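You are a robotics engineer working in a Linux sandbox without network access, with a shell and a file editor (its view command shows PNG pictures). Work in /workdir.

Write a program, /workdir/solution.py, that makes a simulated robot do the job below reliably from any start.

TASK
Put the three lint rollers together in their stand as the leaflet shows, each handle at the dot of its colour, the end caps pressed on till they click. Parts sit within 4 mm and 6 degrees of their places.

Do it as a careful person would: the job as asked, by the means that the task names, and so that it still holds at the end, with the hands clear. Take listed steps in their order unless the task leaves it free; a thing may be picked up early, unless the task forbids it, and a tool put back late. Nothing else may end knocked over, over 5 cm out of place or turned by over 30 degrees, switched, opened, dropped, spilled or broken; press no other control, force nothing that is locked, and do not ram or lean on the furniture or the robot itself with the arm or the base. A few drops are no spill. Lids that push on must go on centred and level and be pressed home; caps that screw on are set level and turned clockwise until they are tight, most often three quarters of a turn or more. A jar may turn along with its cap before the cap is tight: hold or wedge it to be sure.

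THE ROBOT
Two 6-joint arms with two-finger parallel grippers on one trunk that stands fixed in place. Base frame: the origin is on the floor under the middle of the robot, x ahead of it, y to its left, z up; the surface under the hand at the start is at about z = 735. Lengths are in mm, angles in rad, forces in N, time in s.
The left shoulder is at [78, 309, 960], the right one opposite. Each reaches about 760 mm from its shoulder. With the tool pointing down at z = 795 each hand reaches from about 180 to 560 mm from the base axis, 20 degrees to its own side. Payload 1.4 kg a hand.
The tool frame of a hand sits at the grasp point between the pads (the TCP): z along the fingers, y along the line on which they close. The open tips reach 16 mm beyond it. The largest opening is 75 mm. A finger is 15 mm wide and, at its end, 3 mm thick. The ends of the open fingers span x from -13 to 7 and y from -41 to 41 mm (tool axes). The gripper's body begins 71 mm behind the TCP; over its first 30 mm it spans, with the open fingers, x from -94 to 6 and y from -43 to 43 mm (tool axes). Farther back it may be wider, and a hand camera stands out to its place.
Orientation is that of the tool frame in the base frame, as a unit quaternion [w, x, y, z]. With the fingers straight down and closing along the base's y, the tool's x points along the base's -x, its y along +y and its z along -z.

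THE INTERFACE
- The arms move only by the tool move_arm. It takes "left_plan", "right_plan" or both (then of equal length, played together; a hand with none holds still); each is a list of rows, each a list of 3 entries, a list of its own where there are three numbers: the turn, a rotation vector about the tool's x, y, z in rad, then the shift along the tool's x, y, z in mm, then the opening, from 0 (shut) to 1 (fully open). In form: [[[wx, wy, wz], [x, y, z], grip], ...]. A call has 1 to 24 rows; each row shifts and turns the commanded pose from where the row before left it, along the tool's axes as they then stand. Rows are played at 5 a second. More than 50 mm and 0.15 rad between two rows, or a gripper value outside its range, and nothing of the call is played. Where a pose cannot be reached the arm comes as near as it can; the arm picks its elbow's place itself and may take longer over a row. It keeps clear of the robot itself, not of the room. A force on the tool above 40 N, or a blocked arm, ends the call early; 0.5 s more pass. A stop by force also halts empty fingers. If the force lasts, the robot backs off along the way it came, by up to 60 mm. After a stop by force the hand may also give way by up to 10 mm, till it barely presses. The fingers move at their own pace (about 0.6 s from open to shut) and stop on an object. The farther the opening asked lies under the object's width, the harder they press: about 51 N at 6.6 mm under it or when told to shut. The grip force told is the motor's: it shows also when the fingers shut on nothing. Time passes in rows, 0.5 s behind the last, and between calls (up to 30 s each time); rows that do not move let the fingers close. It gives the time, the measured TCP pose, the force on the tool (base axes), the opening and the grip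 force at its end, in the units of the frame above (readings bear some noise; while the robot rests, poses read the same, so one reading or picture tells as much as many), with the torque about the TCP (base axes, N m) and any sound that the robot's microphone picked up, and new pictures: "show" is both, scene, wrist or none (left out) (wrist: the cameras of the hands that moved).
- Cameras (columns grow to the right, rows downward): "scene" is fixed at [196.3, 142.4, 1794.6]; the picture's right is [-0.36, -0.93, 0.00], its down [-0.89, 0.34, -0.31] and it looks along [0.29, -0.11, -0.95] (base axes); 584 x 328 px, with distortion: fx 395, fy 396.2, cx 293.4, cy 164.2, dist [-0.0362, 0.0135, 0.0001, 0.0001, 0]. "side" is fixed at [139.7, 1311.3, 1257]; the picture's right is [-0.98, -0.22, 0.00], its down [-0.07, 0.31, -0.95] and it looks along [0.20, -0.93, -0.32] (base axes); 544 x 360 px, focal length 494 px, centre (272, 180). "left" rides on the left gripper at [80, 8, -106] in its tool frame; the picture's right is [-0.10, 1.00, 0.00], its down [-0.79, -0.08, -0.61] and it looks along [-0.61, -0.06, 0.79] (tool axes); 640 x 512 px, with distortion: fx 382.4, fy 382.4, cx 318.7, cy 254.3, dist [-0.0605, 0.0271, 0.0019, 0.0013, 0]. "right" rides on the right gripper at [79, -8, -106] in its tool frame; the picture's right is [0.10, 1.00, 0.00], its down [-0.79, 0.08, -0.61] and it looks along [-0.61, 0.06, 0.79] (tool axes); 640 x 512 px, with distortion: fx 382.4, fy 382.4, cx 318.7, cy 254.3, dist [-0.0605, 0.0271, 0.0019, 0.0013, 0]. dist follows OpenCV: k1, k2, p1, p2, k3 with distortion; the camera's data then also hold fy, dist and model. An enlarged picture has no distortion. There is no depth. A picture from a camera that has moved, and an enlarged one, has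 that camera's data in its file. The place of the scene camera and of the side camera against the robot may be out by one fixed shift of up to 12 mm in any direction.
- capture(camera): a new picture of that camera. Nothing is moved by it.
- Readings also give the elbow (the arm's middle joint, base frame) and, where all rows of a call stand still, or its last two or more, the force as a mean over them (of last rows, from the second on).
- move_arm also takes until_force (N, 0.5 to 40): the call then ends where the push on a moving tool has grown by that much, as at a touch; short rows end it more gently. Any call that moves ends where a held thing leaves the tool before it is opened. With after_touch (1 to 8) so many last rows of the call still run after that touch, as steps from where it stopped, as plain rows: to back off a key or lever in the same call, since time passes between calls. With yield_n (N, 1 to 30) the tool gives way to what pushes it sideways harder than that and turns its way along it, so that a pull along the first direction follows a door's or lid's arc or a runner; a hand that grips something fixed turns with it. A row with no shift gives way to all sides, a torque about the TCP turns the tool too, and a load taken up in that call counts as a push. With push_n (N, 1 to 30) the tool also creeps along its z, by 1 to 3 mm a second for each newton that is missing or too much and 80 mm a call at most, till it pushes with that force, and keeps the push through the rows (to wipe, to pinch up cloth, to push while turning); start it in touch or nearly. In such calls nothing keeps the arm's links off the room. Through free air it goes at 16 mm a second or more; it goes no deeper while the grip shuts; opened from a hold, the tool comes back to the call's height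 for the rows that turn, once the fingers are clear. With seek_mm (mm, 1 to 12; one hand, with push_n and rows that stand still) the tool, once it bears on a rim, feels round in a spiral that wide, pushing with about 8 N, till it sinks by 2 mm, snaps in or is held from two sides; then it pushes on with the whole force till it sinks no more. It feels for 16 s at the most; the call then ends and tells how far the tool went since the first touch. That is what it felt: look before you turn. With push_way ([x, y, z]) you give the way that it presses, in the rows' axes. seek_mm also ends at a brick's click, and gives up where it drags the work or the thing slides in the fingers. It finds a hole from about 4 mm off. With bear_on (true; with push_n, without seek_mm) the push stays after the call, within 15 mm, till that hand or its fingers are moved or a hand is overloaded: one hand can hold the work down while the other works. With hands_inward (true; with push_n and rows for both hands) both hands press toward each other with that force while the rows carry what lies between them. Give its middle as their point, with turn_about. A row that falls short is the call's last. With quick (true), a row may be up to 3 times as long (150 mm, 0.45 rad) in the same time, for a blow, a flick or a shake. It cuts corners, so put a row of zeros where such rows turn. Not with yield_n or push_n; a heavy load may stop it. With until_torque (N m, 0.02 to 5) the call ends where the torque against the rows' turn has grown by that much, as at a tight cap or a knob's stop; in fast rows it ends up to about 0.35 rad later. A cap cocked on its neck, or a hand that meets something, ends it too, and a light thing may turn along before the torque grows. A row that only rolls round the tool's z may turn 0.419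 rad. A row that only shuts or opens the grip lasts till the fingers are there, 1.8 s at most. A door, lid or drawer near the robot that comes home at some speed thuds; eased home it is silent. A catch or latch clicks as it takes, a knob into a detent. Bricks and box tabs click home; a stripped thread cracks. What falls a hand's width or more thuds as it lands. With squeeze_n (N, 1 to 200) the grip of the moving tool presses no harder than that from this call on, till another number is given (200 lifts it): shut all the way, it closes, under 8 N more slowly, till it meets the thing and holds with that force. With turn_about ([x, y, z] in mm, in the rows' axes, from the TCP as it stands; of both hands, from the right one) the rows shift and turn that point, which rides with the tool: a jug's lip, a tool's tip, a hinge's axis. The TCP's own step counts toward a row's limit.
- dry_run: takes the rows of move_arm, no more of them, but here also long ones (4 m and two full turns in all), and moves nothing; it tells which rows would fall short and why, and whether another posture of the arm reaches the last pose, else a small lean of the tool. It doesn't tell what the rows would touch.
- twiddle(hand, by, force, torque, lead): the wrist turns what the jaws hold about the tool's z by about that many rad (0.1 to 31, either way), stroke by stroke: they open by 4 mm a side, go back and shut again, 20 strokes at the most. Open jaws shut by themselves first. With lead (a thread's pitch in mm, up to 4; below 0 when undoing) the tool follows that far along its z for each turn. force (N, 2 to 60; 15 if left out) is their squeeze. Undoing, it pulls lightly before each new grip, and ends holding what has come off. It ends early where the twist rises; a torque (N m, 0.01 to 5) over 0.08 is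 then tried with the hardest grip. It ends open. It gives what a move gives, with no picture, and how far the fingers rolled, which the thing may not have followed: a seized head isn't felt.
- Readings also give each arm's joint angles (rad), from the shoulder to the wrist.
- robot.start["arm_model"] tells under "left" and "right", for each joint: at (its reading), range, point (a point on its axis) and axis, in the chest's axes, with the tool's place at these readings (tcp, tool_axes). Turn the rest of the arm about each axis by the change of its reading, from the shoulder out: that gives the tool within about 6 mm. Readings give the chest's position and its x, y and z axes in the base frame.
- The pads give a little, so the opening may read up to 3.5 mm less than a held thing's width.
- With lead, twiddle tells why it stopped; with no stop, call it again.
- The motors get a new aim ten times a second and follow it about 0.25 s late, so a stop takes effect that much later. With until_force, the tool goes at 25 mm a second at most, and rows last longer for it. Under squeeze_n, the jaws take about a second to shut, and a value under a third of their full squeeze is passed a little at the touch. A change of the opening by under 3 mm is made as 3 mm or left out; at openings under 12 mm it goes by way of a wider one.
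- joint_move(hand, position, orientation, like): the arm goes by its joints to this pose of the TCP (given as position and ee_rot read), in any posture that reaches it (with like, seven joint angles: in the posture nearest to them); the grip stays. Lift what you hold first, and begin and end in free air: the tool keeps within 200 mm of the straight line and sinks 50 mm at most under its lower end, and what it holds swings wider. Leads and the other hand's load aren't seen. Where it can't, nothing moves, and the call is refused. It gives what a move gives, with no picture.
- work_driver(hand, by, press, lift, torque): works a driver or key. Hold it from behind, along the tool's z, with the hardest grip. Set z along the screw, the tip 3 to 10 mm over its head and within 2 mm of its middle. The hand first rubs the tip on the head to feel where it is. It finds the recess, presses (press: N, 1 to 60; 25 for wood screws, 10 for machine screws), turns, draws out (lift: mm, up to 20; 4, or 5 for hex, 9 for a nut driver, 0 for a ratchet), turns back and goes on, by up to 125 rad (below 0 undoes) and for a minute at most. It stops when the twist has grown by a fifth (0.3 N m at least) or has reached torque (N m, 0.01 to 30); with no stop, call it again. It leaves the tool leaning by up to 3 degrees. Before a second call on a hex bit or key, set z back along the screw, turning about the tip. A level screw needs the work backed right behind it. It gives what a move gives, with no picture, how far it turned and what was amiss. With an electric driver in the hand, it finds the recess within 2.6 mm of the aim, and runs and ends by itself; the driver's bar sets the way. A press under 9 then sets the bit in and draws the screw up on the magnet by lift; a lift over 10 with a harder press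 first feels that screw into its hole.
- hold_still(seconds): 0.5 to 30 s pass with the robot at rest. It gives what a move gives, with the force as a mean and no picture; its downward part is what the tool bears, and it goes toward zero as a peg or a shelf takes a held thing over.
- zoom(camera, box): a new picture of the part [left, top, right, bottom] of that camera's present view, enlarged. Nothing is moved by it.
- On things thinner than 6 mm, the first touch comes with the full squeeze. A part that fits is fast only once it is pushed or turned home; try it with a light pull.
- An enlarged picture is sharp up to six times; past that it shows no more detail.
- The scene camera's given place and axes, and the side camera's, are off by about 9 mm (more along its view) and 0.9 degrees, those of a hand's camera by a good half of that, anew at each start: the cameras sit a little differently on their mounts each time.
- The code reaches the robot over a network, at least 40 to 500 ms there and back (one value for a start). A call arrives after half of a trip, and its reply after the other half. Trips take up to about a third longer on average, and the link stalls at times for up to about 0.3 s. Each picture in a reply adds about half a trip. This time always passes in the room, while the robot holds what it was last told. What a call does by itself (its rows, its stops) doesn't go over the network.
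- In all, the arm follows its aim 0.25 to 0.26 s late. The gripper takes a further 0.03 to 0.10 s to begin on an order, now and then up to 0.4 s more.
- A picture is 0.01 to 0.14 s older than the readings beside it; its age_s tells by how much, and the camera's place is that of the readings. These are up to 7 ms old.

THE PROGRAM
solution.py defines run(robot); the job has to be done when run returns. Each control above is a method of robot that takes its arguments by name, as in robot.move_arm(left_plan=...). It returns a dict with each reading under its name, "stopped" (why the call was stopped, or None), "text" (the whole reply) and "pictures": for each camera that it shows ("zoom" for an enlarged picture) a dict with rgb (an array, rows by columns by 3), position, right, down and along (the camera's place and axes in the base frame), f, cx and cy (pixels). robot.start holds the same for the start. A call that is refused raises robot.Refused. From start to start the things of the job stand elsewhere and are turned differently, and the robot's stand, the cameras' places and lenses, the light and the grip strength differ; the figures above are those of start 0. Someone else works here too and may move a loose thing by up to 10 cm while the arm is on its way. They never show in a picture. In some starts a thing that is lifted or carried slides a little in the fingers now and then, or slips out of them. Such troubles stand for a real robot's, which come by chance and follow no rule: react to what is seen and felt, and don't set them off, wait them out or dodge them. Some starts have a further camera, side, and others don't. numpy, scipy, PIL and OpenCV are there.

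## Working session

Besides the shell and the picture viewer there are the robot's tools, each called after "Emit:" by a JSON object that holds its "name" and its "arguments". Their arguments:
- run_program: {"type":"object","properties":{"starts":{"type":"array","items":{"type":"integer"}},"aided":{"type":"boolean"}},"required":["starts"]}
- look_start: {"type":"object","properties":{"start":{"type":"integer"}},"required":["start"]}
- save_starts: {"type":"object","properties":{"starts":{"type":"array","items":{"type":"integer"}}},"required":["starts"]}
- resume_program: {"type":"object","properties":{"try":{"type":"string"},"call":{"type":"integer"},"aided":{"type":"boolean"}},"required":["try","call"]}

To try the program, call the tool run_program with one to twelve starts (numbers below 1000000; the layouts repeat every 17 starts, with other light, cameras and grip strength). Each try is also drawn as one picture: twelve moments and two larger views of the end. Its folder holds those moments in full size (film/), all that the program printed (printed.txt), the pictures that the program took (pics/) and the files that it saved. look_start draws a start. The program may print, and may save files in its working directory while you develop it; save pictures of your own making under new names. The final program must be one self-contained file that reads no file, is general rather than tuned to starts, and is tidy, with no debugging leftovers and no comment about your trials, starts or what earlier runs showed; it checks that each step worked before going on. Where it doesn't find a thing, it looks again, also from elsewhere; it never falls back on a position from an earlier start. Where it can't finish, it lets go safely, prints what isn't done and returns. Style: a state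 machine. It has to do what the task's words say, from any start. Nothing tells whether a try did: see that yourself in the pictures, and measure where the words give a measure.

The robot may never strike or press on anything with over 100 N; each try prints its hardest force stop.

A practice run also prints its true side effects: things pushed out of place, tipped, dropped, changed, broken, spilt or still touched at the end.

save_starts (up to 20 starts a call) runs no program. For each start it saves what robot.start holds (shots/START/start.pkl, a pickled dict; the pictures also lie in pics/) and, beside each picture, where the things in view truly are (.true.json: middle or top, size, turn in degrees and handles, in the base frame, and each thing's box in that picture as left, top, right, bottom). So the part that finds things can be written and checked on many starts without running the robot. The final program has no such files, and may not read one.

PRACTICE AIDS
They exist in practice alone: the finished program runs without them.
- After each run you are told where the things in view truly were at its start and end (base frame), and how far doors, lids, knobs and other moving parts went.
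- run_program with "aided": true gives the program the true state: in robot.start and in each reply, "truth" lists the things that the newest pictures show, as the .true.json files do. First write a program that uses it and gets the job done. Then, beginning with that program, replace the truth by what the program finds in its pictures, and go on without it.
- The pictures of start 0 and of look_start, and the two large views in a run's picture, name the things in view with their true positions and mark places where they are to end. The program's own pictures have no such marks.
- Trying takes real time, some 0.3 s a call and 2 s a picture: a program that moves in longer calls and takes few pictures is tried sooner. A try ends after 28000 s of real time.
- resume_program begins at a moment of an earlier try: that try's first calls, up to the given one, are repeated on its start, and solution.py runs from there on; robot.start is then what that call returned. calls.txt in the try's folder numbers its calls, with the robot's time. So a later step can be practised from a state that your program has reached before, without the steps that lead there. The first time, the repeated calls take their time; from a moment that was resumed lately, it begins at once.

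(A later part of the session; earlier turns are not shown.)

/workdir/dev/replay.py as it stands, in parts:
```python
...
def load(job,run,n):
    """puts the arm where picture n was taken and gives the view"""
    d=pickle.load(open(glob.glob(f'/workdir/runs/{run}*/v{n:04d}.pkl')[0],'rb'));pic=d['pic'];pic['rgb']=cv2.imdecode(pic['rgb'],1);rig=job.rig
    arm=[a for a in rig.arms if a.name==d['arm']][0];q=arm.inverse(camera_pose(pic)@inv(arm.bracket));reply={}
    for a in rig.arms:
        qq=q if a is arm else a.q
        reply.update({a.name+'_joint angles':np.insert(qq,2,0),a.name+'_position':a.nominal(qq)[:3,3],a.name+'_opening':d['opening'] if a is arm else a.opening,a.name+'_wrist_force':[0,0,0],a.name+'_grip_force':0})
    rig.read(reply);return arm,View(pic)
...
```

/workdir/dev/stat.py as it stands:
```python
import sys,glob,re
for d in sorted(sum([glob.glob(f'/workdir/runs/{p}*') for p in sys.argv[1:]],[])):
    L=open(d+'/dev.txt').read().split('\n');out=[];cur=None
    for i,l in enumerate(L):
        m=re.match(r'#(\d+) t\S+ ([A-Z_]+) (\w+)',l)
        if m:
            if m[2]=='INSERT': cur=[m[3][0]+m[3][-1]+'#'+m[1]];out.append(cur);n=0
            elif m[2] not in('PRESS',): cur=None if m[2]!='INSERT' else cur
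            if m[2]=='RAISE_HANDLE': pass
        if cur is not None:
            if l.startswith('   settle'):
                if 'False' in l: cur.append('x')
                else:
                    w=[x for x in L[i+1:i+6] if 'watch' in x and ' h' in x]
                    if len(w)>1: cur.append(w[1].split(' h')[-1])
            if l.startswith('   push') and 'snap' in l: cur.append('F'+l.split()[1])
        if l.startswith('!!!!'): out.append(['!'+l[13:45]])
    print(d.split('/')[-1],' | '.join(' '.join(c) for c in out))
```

```bash
cd /workdir && python3 dev/stat.py 035_start6 | cut -c1-900; grep -n "INSERT cap" runs/035_start6/dev.txt | head -4 | cut -c1-200
```

```text
035_start6 !the handle has slipped out of th | h2#132 35.6 | h1#179 35.2 | h0#256 36.6 | s1#283 158.4 | s0#308 158.3 | s2#336 156.6 | r2#362 149.2 | r1#389 149.2 | r0#422 150.2 | c1#449 161.9 F23 | c2#503 172.8 172.8 172.5 172.3 172.5 172.3 172.9 172.2 | !the cap does not go on | c2#584 172.3 172.6 172.8 172.3 171.8 172.3 172.4 171.5 | !the cap does not go on | c2#690 172.8 172.8 172.8 171.9 172.6 172.2 172.7 172.1 | !the cap does not go on | c2#780 171.6 172.3 172.4 171.9 171.8 172.1 172.0 171.7 | !the cap does not go on | c2#876 172.3 172.8 171.9 171.8 172.1 171.9 172.3 172.2 | !the cap does not go on | c2#968 172.2 172.7 172.4 171.5 172.1 171.8 172.2 171.6 | !the cap does not go on | c0#1079 172.3 172.1 172.3 171.6 171.6 172.0 172.2 171.8 | !the cap does not go on | c0#1162 171.7 171.9 172.1 171.8 171.7 171.5 172.0 171.3 | !the cap does not go on | c0#1268 172.2 172.3 172.1 171.2 172.
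438:#449 t671.0 INSERT cap1 l [458. 373. 962.] p22 o 34.80 g 37.60 F [-1.7 -0.1 -0.8] | in hand [-0.   0.1 10.6] a22 tilt 0.5 off [-0.4 -0.8] h200.4
513:#503 t737.0 INSERT cap2 l [456. 371. 963.] p23 o 35.10 g 34.60 F [-2.2 -0.7 -0.9] | in hand [-0.7  0.  10.9] a23 tilt 0.2 off [-1.8 -2.9] h201.2
717:#584 t819.5 INSERT cap2 l [453. 374. 963.] p24 o 35.10 g 35.00 F [-2.2 -0.2 -1.8] | in hand [-1.4 -0.1 11.9] a25 tilt 0.5 off [-3.3  0.2] h200.8
933:#690 t944.1 INSERT cap2 l [456. 371. 963.] p22 o 34.80 g 34.20 F [-2.7  0.3 -0.4] | in hand [-0.   0.  10.5] a22 tilt 0.1 off [-2.8 -0.1] h201.1
```

```bash
cd /workdir && sed -n 438,512p runs/035_start6/dev.txt | tr -s ' ' | cut -c1-190 | grep -v watch
```

```text
#449 t671.0 INSERT cap1 l [458. 373. 962.] p22 o 34.80 g 37.60 F [-1.7 -0.1 -0.8] | in hand [-0. 0.1 10.6] a22 tilt 0.5 off [-0.4 -0.8] h200.4
 v451 stand0 True [38 1.00 u1.00 s3] [-0.6 -0.4 -0.1 -0.1 0.2 -0.1]
 v451 handle2 True [25 0.83 u0.61 s4] [ 0.1 0. -0.2 0.3 -0.1 -0.4]
 v451 refill2 True [112 0.92 u0.63 s2] [-0. 0.3 0. 0. 0. 0.8]
 v451 handle1 True [48 0.89 u0.53 s3] [-0.1 0.3 -0. 0.1 0.1 1.3]
 v451 refill1 True [111 0.86 u0.66 s1] [ 0. -0.1 0.1 0. -0.1 0.6]
 v451 handle0 True [44 0.88 u0.73 s1] [ 0. -0. 0. 0. 0. 0.5]
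 v451 refill0 True [65 0.87 u0.60 s1] [ 0.1 0. 0. 0.1 -0.2 -0. ]
 v451 cap1 True [56 0.92 u0.76 s0] [-0.1 -0. 0. -0. 0. 0.8]
 v453 stand0 True [45 1.00 u1.00 s1] [-0. 0.3 0.4 -0. 0.1 0. ]
 v453 refill2 True [86 0.93 u0.65 s0] [-0.1 0. -0.1 -0. -0. 0.5]
 v453 handle1 True [50 0.93 u0.58 s1] [-0. 0.1 -0. -0. -0. 0.6]
 v453 refill1 True [113 0.89 u0.72 s0] [-0. -0. 0.1 0. -0.1 0.4]
 v453 handle0 True [39 0.89 u0.76 s1] [ 0. -0. -0.1 0. -0.1 0.1]
 v453 refill0 True [59 0.86 u0.48 s0] [-0. 0. 0.1 0.1 -0.1 0.3]
 v453 cap1 True [55 0.93 u0.88 s0] [-0. 0. 0. 0. 0. 1.7]
 settle True 3 [0. 0.6 8.1] -> [0.5 0. 8.2]
#457 t681.6 PRESS cap1 l [459. 374. 923.] p20 o 34.80 g 37.50 F [-1.2 0.8 1. ] | in hand [ 0. 0.1 10.5] a22 tilt 2.4 off [-0. -0.3] h161.9
 push 10 []
 push 15 []
 push 19 []
 #461 move_arm None | heard: snap
 push 23 ['snap']
#461 t691.4 SEAT cap1 l [462. 376. 923.] p21 o 34.80 g 37.90 F [-1.5 -0.5 1.1] | in hand [ 0. 0.1 10.5] a22 tilt 1.9 off [2.4 1.6] h161.1
#463 t694.9 CHECK cap1 l [440. 376. 978.] p21 o 51.80 g 0.10 F [ 0. -0.3 -0.8] 
 v466 stand0 True [139 1.00 u1.00 s2] [ 0.5 -0.5 0. -0. 0.1 -0.1]
 v466 refill2 True [58 0.98 u0.92 s0] [ 0. 0.1 -0. -0.1 -0. 0.1]
 v466 handle1 True [48 0.86 u0.64 s0] [-0.1 -0.1 -0. 0. 0.1 -0.1]
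 v466 refill1 True [105 0.80 u0.64 s0] [110 0.83 u0.52 s1] [-0. -0.2 0.2 0.2 0. 0. ]
 v466 refill0 True [100 0.96 u0.84 s1] [ 0.2 0.1 0. -0. 0.1 0.8]
 v466 cap1 None [52 0.80 u0.18 s1] [51 0.78 u0.18 s0] [ 0.2 0.2 -0.5 0.3 0.2 -1.5]
 v469 stand0 True [147 1.00 u1.00 s7] [ 1.6 0.1 -0.1 -0. -0.1 -0.1]
 v469 refill2 True [58 1.00 u1.00 s0] [ 0. -0.2 0. 0.1 -0. 0.2]
 v469 handle1 True [49 0.91 u0.72 s0] [-0.1 -0. -0. 0. 0.1 0.2]
 v469 refill1 True [101 0.77 u0.58 s1] [105 0.80 u0.31 s1] [-0.3 -0.2 0.1 -0.1 0.2 0.4]
 v469 handle0 True [48 0.89 u0.68 s4] [-0.5 -0.1 0. -0.1 0.1 -0.2]
 v469 refill0 True [83 0.98 u0.94 s3] [-0.3 -0. 0.1 0.1 0.1 0.3]
 v469 cap1 None [47 0.81 u0.14 s1] [47 0.81 u0.14 s1] [ 0.2 0.2 -0.4 0.6 -0.4 -0.1]
 v472 stand0 True [100 0.97 u0.88 s5] [-1.3 -0.2 0.3 0. 0.1 0.2]
 v472 refill2 True [57 1.00 u1.00 s2] [-0.2 -0. 0.1 0.1 0. -0.5]
 v472 handle1 True [35 0.71 u0.52 s0] [35 0.73 u0.52 s0] [ 0.2 -0. -0. 0. -0.1 0. ]
 v472 refill1 True [110 0.82 u0.45 s1] [-0. -0. 0.1 -0.1 -0. 0.1]
 v472 handle0 True [30 0.77 u0.54 s1] [30 0.77 u0.33 s0] [-0. 0. -0. 0.1 -0.1 0. ]
 v472 refill0 True [72 0.90 u0.72 s0] [-0. 0. 0. -0. -0. 0.2]
 v472 cap1 None [48 0.73 u0.17 s1] [48 0.73 u0.17 s1] [ 0.2 0.3 -0.2 0.7 0.1 0.9]
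#472 t703.7 SURVEY cap1 l [441. 301. 967.] p10 o 51.80 g 0.10 F [-2.1 -0.6 -1.3] 
 v0 stand0 True [156 0.88 u0.58 s1] [-0. 0. 0.1 -0.1 -0. -0. ]
 v0 cap0 True [80 0.93 u0.86 s1] [ 0. 0. -0. 0.1 -0. -3.2]
 v0 cap2 True [80 0.93 u0.85 s1] [-0. 0.1 -0. 0.1 -0.1 7.7]
 find cap1 False [463. 375. 911.] [0.51 0.48 0.48 0.43 0. ]
#489 t708.3 CHOOSE cap1 l [ 181. 568. 1007.] p14 o 51.80 g 0.00 F [0.5 1.9 0.9] 
 plan cap2 [298. 77. 741.] 38.32 left pitch 22 yaw -93 cpu 1.43
#489 t708.3 FETCH cap2 l [ 181. 568. 1007.] p14 o 51.80 g 0.00 F [0.5 1.9 0.9] 
 v492 fingers True [73 0.99 u0.94 s0] [-0. 0. 0. -0. -0. 0.]
 v492 cap2 True [84 0.98 u0.92 s0] [ 0.2 -0.4 0.3 0. -0. 3.3]
 v494 cap2 True [85 0.98 u0.86 s3] [-0.3 -0.5 -0. -0.1 -0. 8.4]
 settle True 1 [ 1. -1.1 3.4] -> [-0. -0.2 -0.6]
 v497 cap2 True [80 0.92 u0.75 s5] [-0.8 -0.4 0. 0. 0.1 2.7]
#498 t729.5 LIFT cap2 l [298. 81. 753.] p22 o 35.10 g 34.40 F [ 0.9 -0.2 2.7] | in hand [-0.7 0. 10.6] a22 tilt 0.2
 v500 cap2 True [59 0.98 u0.85 s1] [-0. -0.1 -0.4 0.5 0. 6.4]
#500 t731.2 BRING cap2 l [299. 81. 788.] p22 o 35.10 g 34.40 F [ 0.1 -0.2 -1.8] | in hand [-0.8 0. 11. ] a23 tilt 0.8
 v503 handle2 False [7 0.15 u0.01 s1] [7 0.15 u0.00 s1] [-0.3 -0.6 -0.5 -0. 0. -0.8]
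 v503 refill2 None [76 0.61 u0.11 s1] [77 0.61 u0.09 s1] [-0.2 -0.3 -0.2 0.1 0.2 0.8]
 v503 handle1 True [49 0.88 u0.51 s1] [-0.4 -0.7 -0.5 -0.1 0. 0.2]
 v503 refill1 True [120 0.90 u0.60 s1] [-0.1 -0.1 0.1 0. -0.1 -0.2]
 v503 handle0 True [56 0.93 u0.75 s1] [ 0.1 0.3 -0.3 0.1 -0. -0.1]
 v503 refill0 True [67 0.85 u0.66 s1] [ 0.1 -0. -0. 0.1 -0.1 -0.8]
 v503 cap2 True [59 0.98 u0.95 s1] [-0. 0.2 0.1 0.1 0.1 8.5]
```

```bash
cd /workdir && python3 - <<'E'
import cv2,pickle,numpy as np
ims=[]
for n in (466,469,472):
    d=pickle.load(open(f'runs/035_start6/v{n:04d}.pkl','rb'));raw=cv2.imdecode(d['pic']['rgb'],1)[...,::-1];ov=cv2.imread(f'runs/035_start6/v{n:04d}.jpg')
    T=[m for m in d['marks'] if m[0]=='cap1'][0][1];p=T[:3,3];u=int(318+382*p[0]/p[2]);v=int(254+382*p[1]/p[2])
    c=lambda im:cv2.resize(cv2.getRectSubPix(np.ascontiguousarray(im),(110,110),(u,v)),None,fx=4,fy=4,interpolation=cv2.INTER_CUBIC)
    ims.append(np.vstack([c(raw),c(ov)]))
cv2.imwrite('tmp/m.png',np.hstack(ims))
E
```

```text
(no output)
```

View /workdir/tmp/m.png

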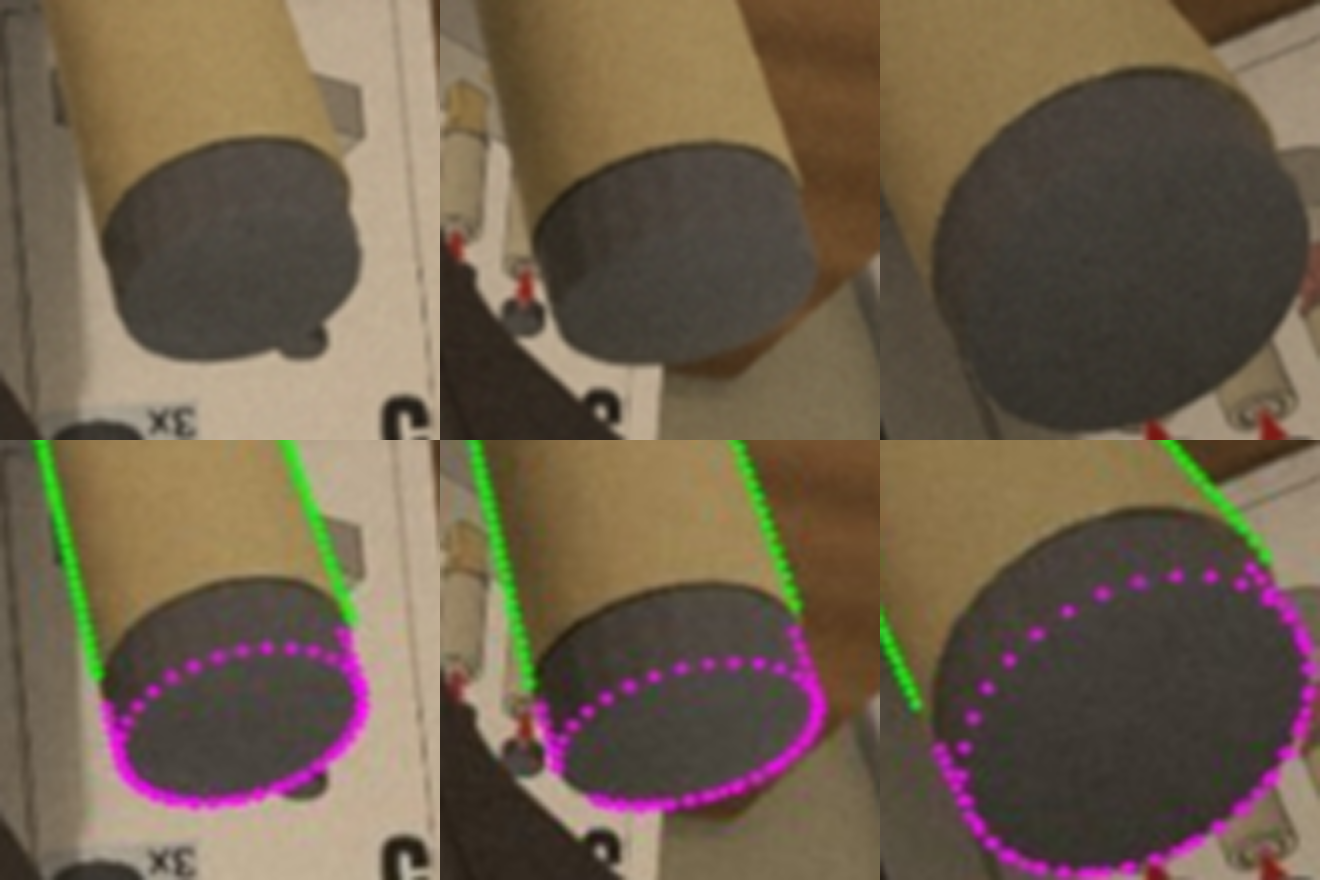

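```bash
cd /workdir && cat dev/slides.py; python3 dev/slides.py 03 02 2>&1 | cut -c1-260 | tail -40; grep -l "left the tool" runs/*/dev.txt; for f in runs/0[23]*/dev.txt; do grep -H -B3 "left the tool" $f | grep -E "^runs.*-#|left the tool" | cut -c1-170; done | grep -v "TROUBLE" | tail -40
```

```text
import sys,glob,re,numpy as np
for d in sorted(sum([glob.glob(f'/workdir/runs/{p}*') for p in sys.argv[1:]],[])):
    last=None;out=[]
    for l in open(d+'/dev.txt'):
        m=re.match(r'#(\d+) t\S+ +(\w+) (\w+)? ?[lr] .*in hand \[(.*?)\] a(\S+)',l)
        if not m:
            if re.match(r'#\d+ t\S+ (FETCH|CHECK)',l): last=None
            if 'left the tool' in l and 'TROUBLE' in l: out.append('DROP')
            continue
        v=np.r_[np.array(m[4].split(),float),float(m[5])]
        if last is not None and last[1]!='RAISE_HANDLE' and (np.linalg.norm((v-last[0])[:3])>2.5 or abs(v[3]-last[0][3])>4): out.append(f'#{m[1]} {last[1]}>{m[2]} {m[3] or ""} {np.round(v-last[0]).astype(int)}')
        last=(v,m[2])
    print(d.split('/')[-1],' | '.join(out))
020_start0 
021_start0 
022_start0 
023_start0 
024_start0 
025_start0 #458 watch>watch  [-3  0  1  4]
026_start0 
027_start0 
028_start0 
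029_start14 #121 INSERT>watch  [-1  0  3  0] | #368 INSERT>watch  [ 3  0  0 -3] | #489 LIFT>INSERT spool2 [ 2  0 -2 -1] | #722 INSERT>watch  [ 3  0  3 -4] | #856 INSERT>RECOVER spool2 [ 2  0  4 -2] | #885 INSERT>watch  [ 4  0 12 -3] | #989 INSERT>watch  [ 1  0
029_start2 
030_start11 
030_start14 #424 BRING>INSERT refill1 [2 0 3 0]
030_start3 
030_start7 
031_start14 
032_start14 
033_start14 
034_start0 #66 BRING>INSERT handle1 [ 6  1 -8 -3] | #135 watch>watch  [-4  0  5  7] | #240 watch>watch  [-1  0  1 11] | #542 LIFT>BRING spool1 [ 2  0 -2  0]
034_start11 
034_start12 #286 BRING>INSERT refill1 [ 2  0  3 -2]
034_start16 DROP | #437 LIFT>BRING spool0 [ 2  0 -2  0] | #525 LIFT>BRING refill1 [ 3  0 27  2]
034_start5 #533 BRING>INSERT cap0 [-1  0 -5 -2]
034_start9 
035_start0 #104 STAND_HANDLE>BRING handle2 [-3  0 -6  3] | #151 STAND_HANDLE>BRING handle0 [-8  0  4 19] | DROP | #214 STAND_HANDLE>BRING handle1 [ -5   0 -26  -6] | #425 LIFT>BRING spool2 [ 1  0 -2  0] | #457 BRING>INSERT refill1 [ 9  0 10  2] | #664 INSERT>w
035_start1 #118 STAND_HANDLE>RECOVER handle2 [-10   0 -19   0] | #173 STAND_HANDLE>BRING handle1 [-9  0  2 18] | #179 BRING>INSERT handle1 [-2  0  3  2] | #232 STAND_HANDLE>BRING handle0 [-3  0 -3 11] | #312 STAND_HANDLE>RECOVER handle2 [-11   0 -19   0] | #35
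035_start13 #67 STAND_HANDLE>BRING handle1 [-4  0 -1 15] | #120 STAND_HANDLE>BRING handle2 [ -4   0 -15  -3] | #165 STAND_HANDLE>BRING handle0 [-6  0 -8  4]
035_start16 #187 STAND_HANDLE>BRING handle2 [-2  0 -4  7] | #355 STAND_HANDLE>BRING handle0 [-5  0  0 23] | #449 STAND_HANDLE>BRING handle1 [-3  0 -8  7] | #661 LIFT>BRING refill1 [-2  0  2  1]
035_start6 #63 STAND_HANDLE>RECOVER handle0 [-12   0 -19   0] | #126 STAND_HANDLE>BRING handle2 [-3  0 -2 11] | #173 STAND_HANDLE>BRING handle1 [-3  0 -8  5] | #179 BRING>INSERT handle1 [ 1  0 -3 -1] | #250 STAND_HANDLE>BRING handle0 [-3  0 -4 12]
035_start9 #56 STAND_HANDLE>BRING handle2 [-7  0  2 17] | #106 STAND_HANDLE>BRING handle1 [-5  0 -8  3] | #168 STAND_HANDLE>BRING handle0 [-4  0 -7 -1]
036_start1 
runs/029_start14/dev.txt
runs/030_start11/dev.txt
runs/030_start14/dev.txt
runs/032_start14/dev.txt
runs/034_start12/dev.txt
runs/034_start16/dev.txt
runs/035_start0/dev.txt
runs/029_start14/dev.txt:   #45 move_arm stopped in row 3 (left hand): the held thing left the tool; the commanded pose is now the measured one | stopped in row 3 (left h
runs/030_start11/dev.txt:   #90 move_arm stopped in row 3 (left hand): the held thing left the tool; the commanded pose is now the measured one | stopped in row 3 (left h
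runs/030_start14/dev.txt:   #46 move_arm stopped in row 4 (left hand): the held thing left the tool; the commanded pose is now the measured one | stopped in row 4 (left h
runs/030_start14/dev.txt:   #48 move_arm stopped in row 3 (left hand): the held thing left the tool; the commanded pose is now the measured one | stopped in row 3 (left h
runs/032_start14/dev.txt:   #65 move_arm stopped in row 5 (left hand): the held thing left the tool; the commanded pose is now the measured one | stopped in row 5 (left h
runs/032_start14/dev.txt:   #94 move_arm stopped in row 4 (left hand): the held thing left the tool; the commanded pose is now the measured one | stopped in row 4 (left h
runs/032_start14/dev.txt:   #102 move_arm stopped in row 5 (left hand): the held thing left the tool; the commanded pose is now the measured one | stopped in row 5 (left 
runs/032_start14/dev.txt:   #110 move_arm stopped in row 2 (left hand): the held thing left the tool; the commanded pose is now the measured one | stopped in row 2 (left 
runs/032_start14/dev.txt:   #122 move_arm stopped in row 1 (left hand): the held thing left the tool; the commanded pose is now the measured one | stopped in row 1 (left 
runs/032_start14/dev.txt:   #126 move_arm stopped in row 5 (left hand): the held thing left the tool; the commanded pose is now the measured one | stopped in row 5 (left 
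runs/032_start14/dev.txt:   #193 move_arm stopped in row 17 (left hand): the held thing left the tool; the commanded pose is now the measured one | stopped in row 17 (lef
runs/032_start14/dev.txt:   #229 move_arm stopped in row 2 (left hand): the held thing left the tool; the commanded pose is now the measured one | stopped in row 2 (left 
runs/032_start14/dev.txt:   #326 move_arm stopped in row 4 (left hand): the held thing left the tool; the commanded pose is now the measured one | stopped in row 4 (left 
runs/032_start14/dev.txt:   #330 move_arm stopped in row 5 (left hand): the held thing left the tool; the commanded pose is now the measured one | stopped in row 5 (left 
runs/032_start14/dev.txt:   #334 move_arm stopped in row 1 (left hand): the held thing left the tool; the commanded pose is now the measured one | stopped in row 1 (left 
runs/032_start14/dev.txt:   #338 move_arm stopped in row 1 (left hand): the held thing left the tool; the commanded pose is now the measured one | stopped in row 1 (left 
runs/032_start14/dev.txt:   #342 move_arm stopped in row 5 (left hand): the held thing left the tool; the commanded pose is now the measured one | stopped in row 5 (left 
runs/032_start14/dev.txt:   #353 move_arm stopped in row 24 (left hand): the held thing left the tool; the commanded pose is now the measured one | stopped in row 24 (lef
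runs/032_start14/dev.txt:   #370 move_arm stopped in row 5 (left hand): the held thing left the tool; the commanded pose is now the measured one | stopped in row 5 (left 
runs/034_start12/dev.txt:   #47 move_arm stopped in row 3 (left hand): the held thing left the tool; the commanded pose is now the measured one | stopped in row 3 (left h
runs/034_start16/dev.txt-#230 t330.4 RAISE_HANDLE handle1 l [433. 461. 754.] p1 o 7.70 g 2.10 F [1.1 0.6 1. ] | in hand [-1.1  0.  10.5] a90 tilt 90.2
runs/034_start16/dev.txt-#234 t339.1 BRING handle1 l [295. 469. 885.] p18 o 6.70 g 55.90 F [1.7 0.1 0.2] | in hand [-0.6  0.1  2.6] a47 tilt 28.6
runs/034_start16/dev.txt:   #236 move_arm stopped in row 4 (left hand): the held thing left the tool; the commanded pose is now the measured one | stopped in row 4 (left 
runs/035_start0/dev.txt-#145 t183.8 RAISE_HANDLE handle0 l [598. 485. 755.] p22 o 7.60 g 1.90 F [0.1 0.1 0.8] | in hand [-0.4  0.  12.5] a112 tilt 90.2
runs/035_start0/dev.txt-#148 t190.0 STAND_HANDLE handle0 l [425. 474. 865.] p10 o 7.60 g 1.80 F [-3.4 -1.2 -1.1] | in hand [3.6 0.1 7.6] a33 tilt 43.0
runs/035_start0/dev.txt-#151 t197.8 BRING handle0 l [323. 467. 886.] p31 o 6.20 g 50.40 F [ 0.5 -0.3  1. ] | in hand [-4.8 -0.4 11.8] a52 tilt 21.5
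runs/035_start0/dev.txt:   #153 move_arm stopped in row 6 (left hand): the held thing left the tool; the commanded pose is now the measured one | heard: thud stopped in r
```

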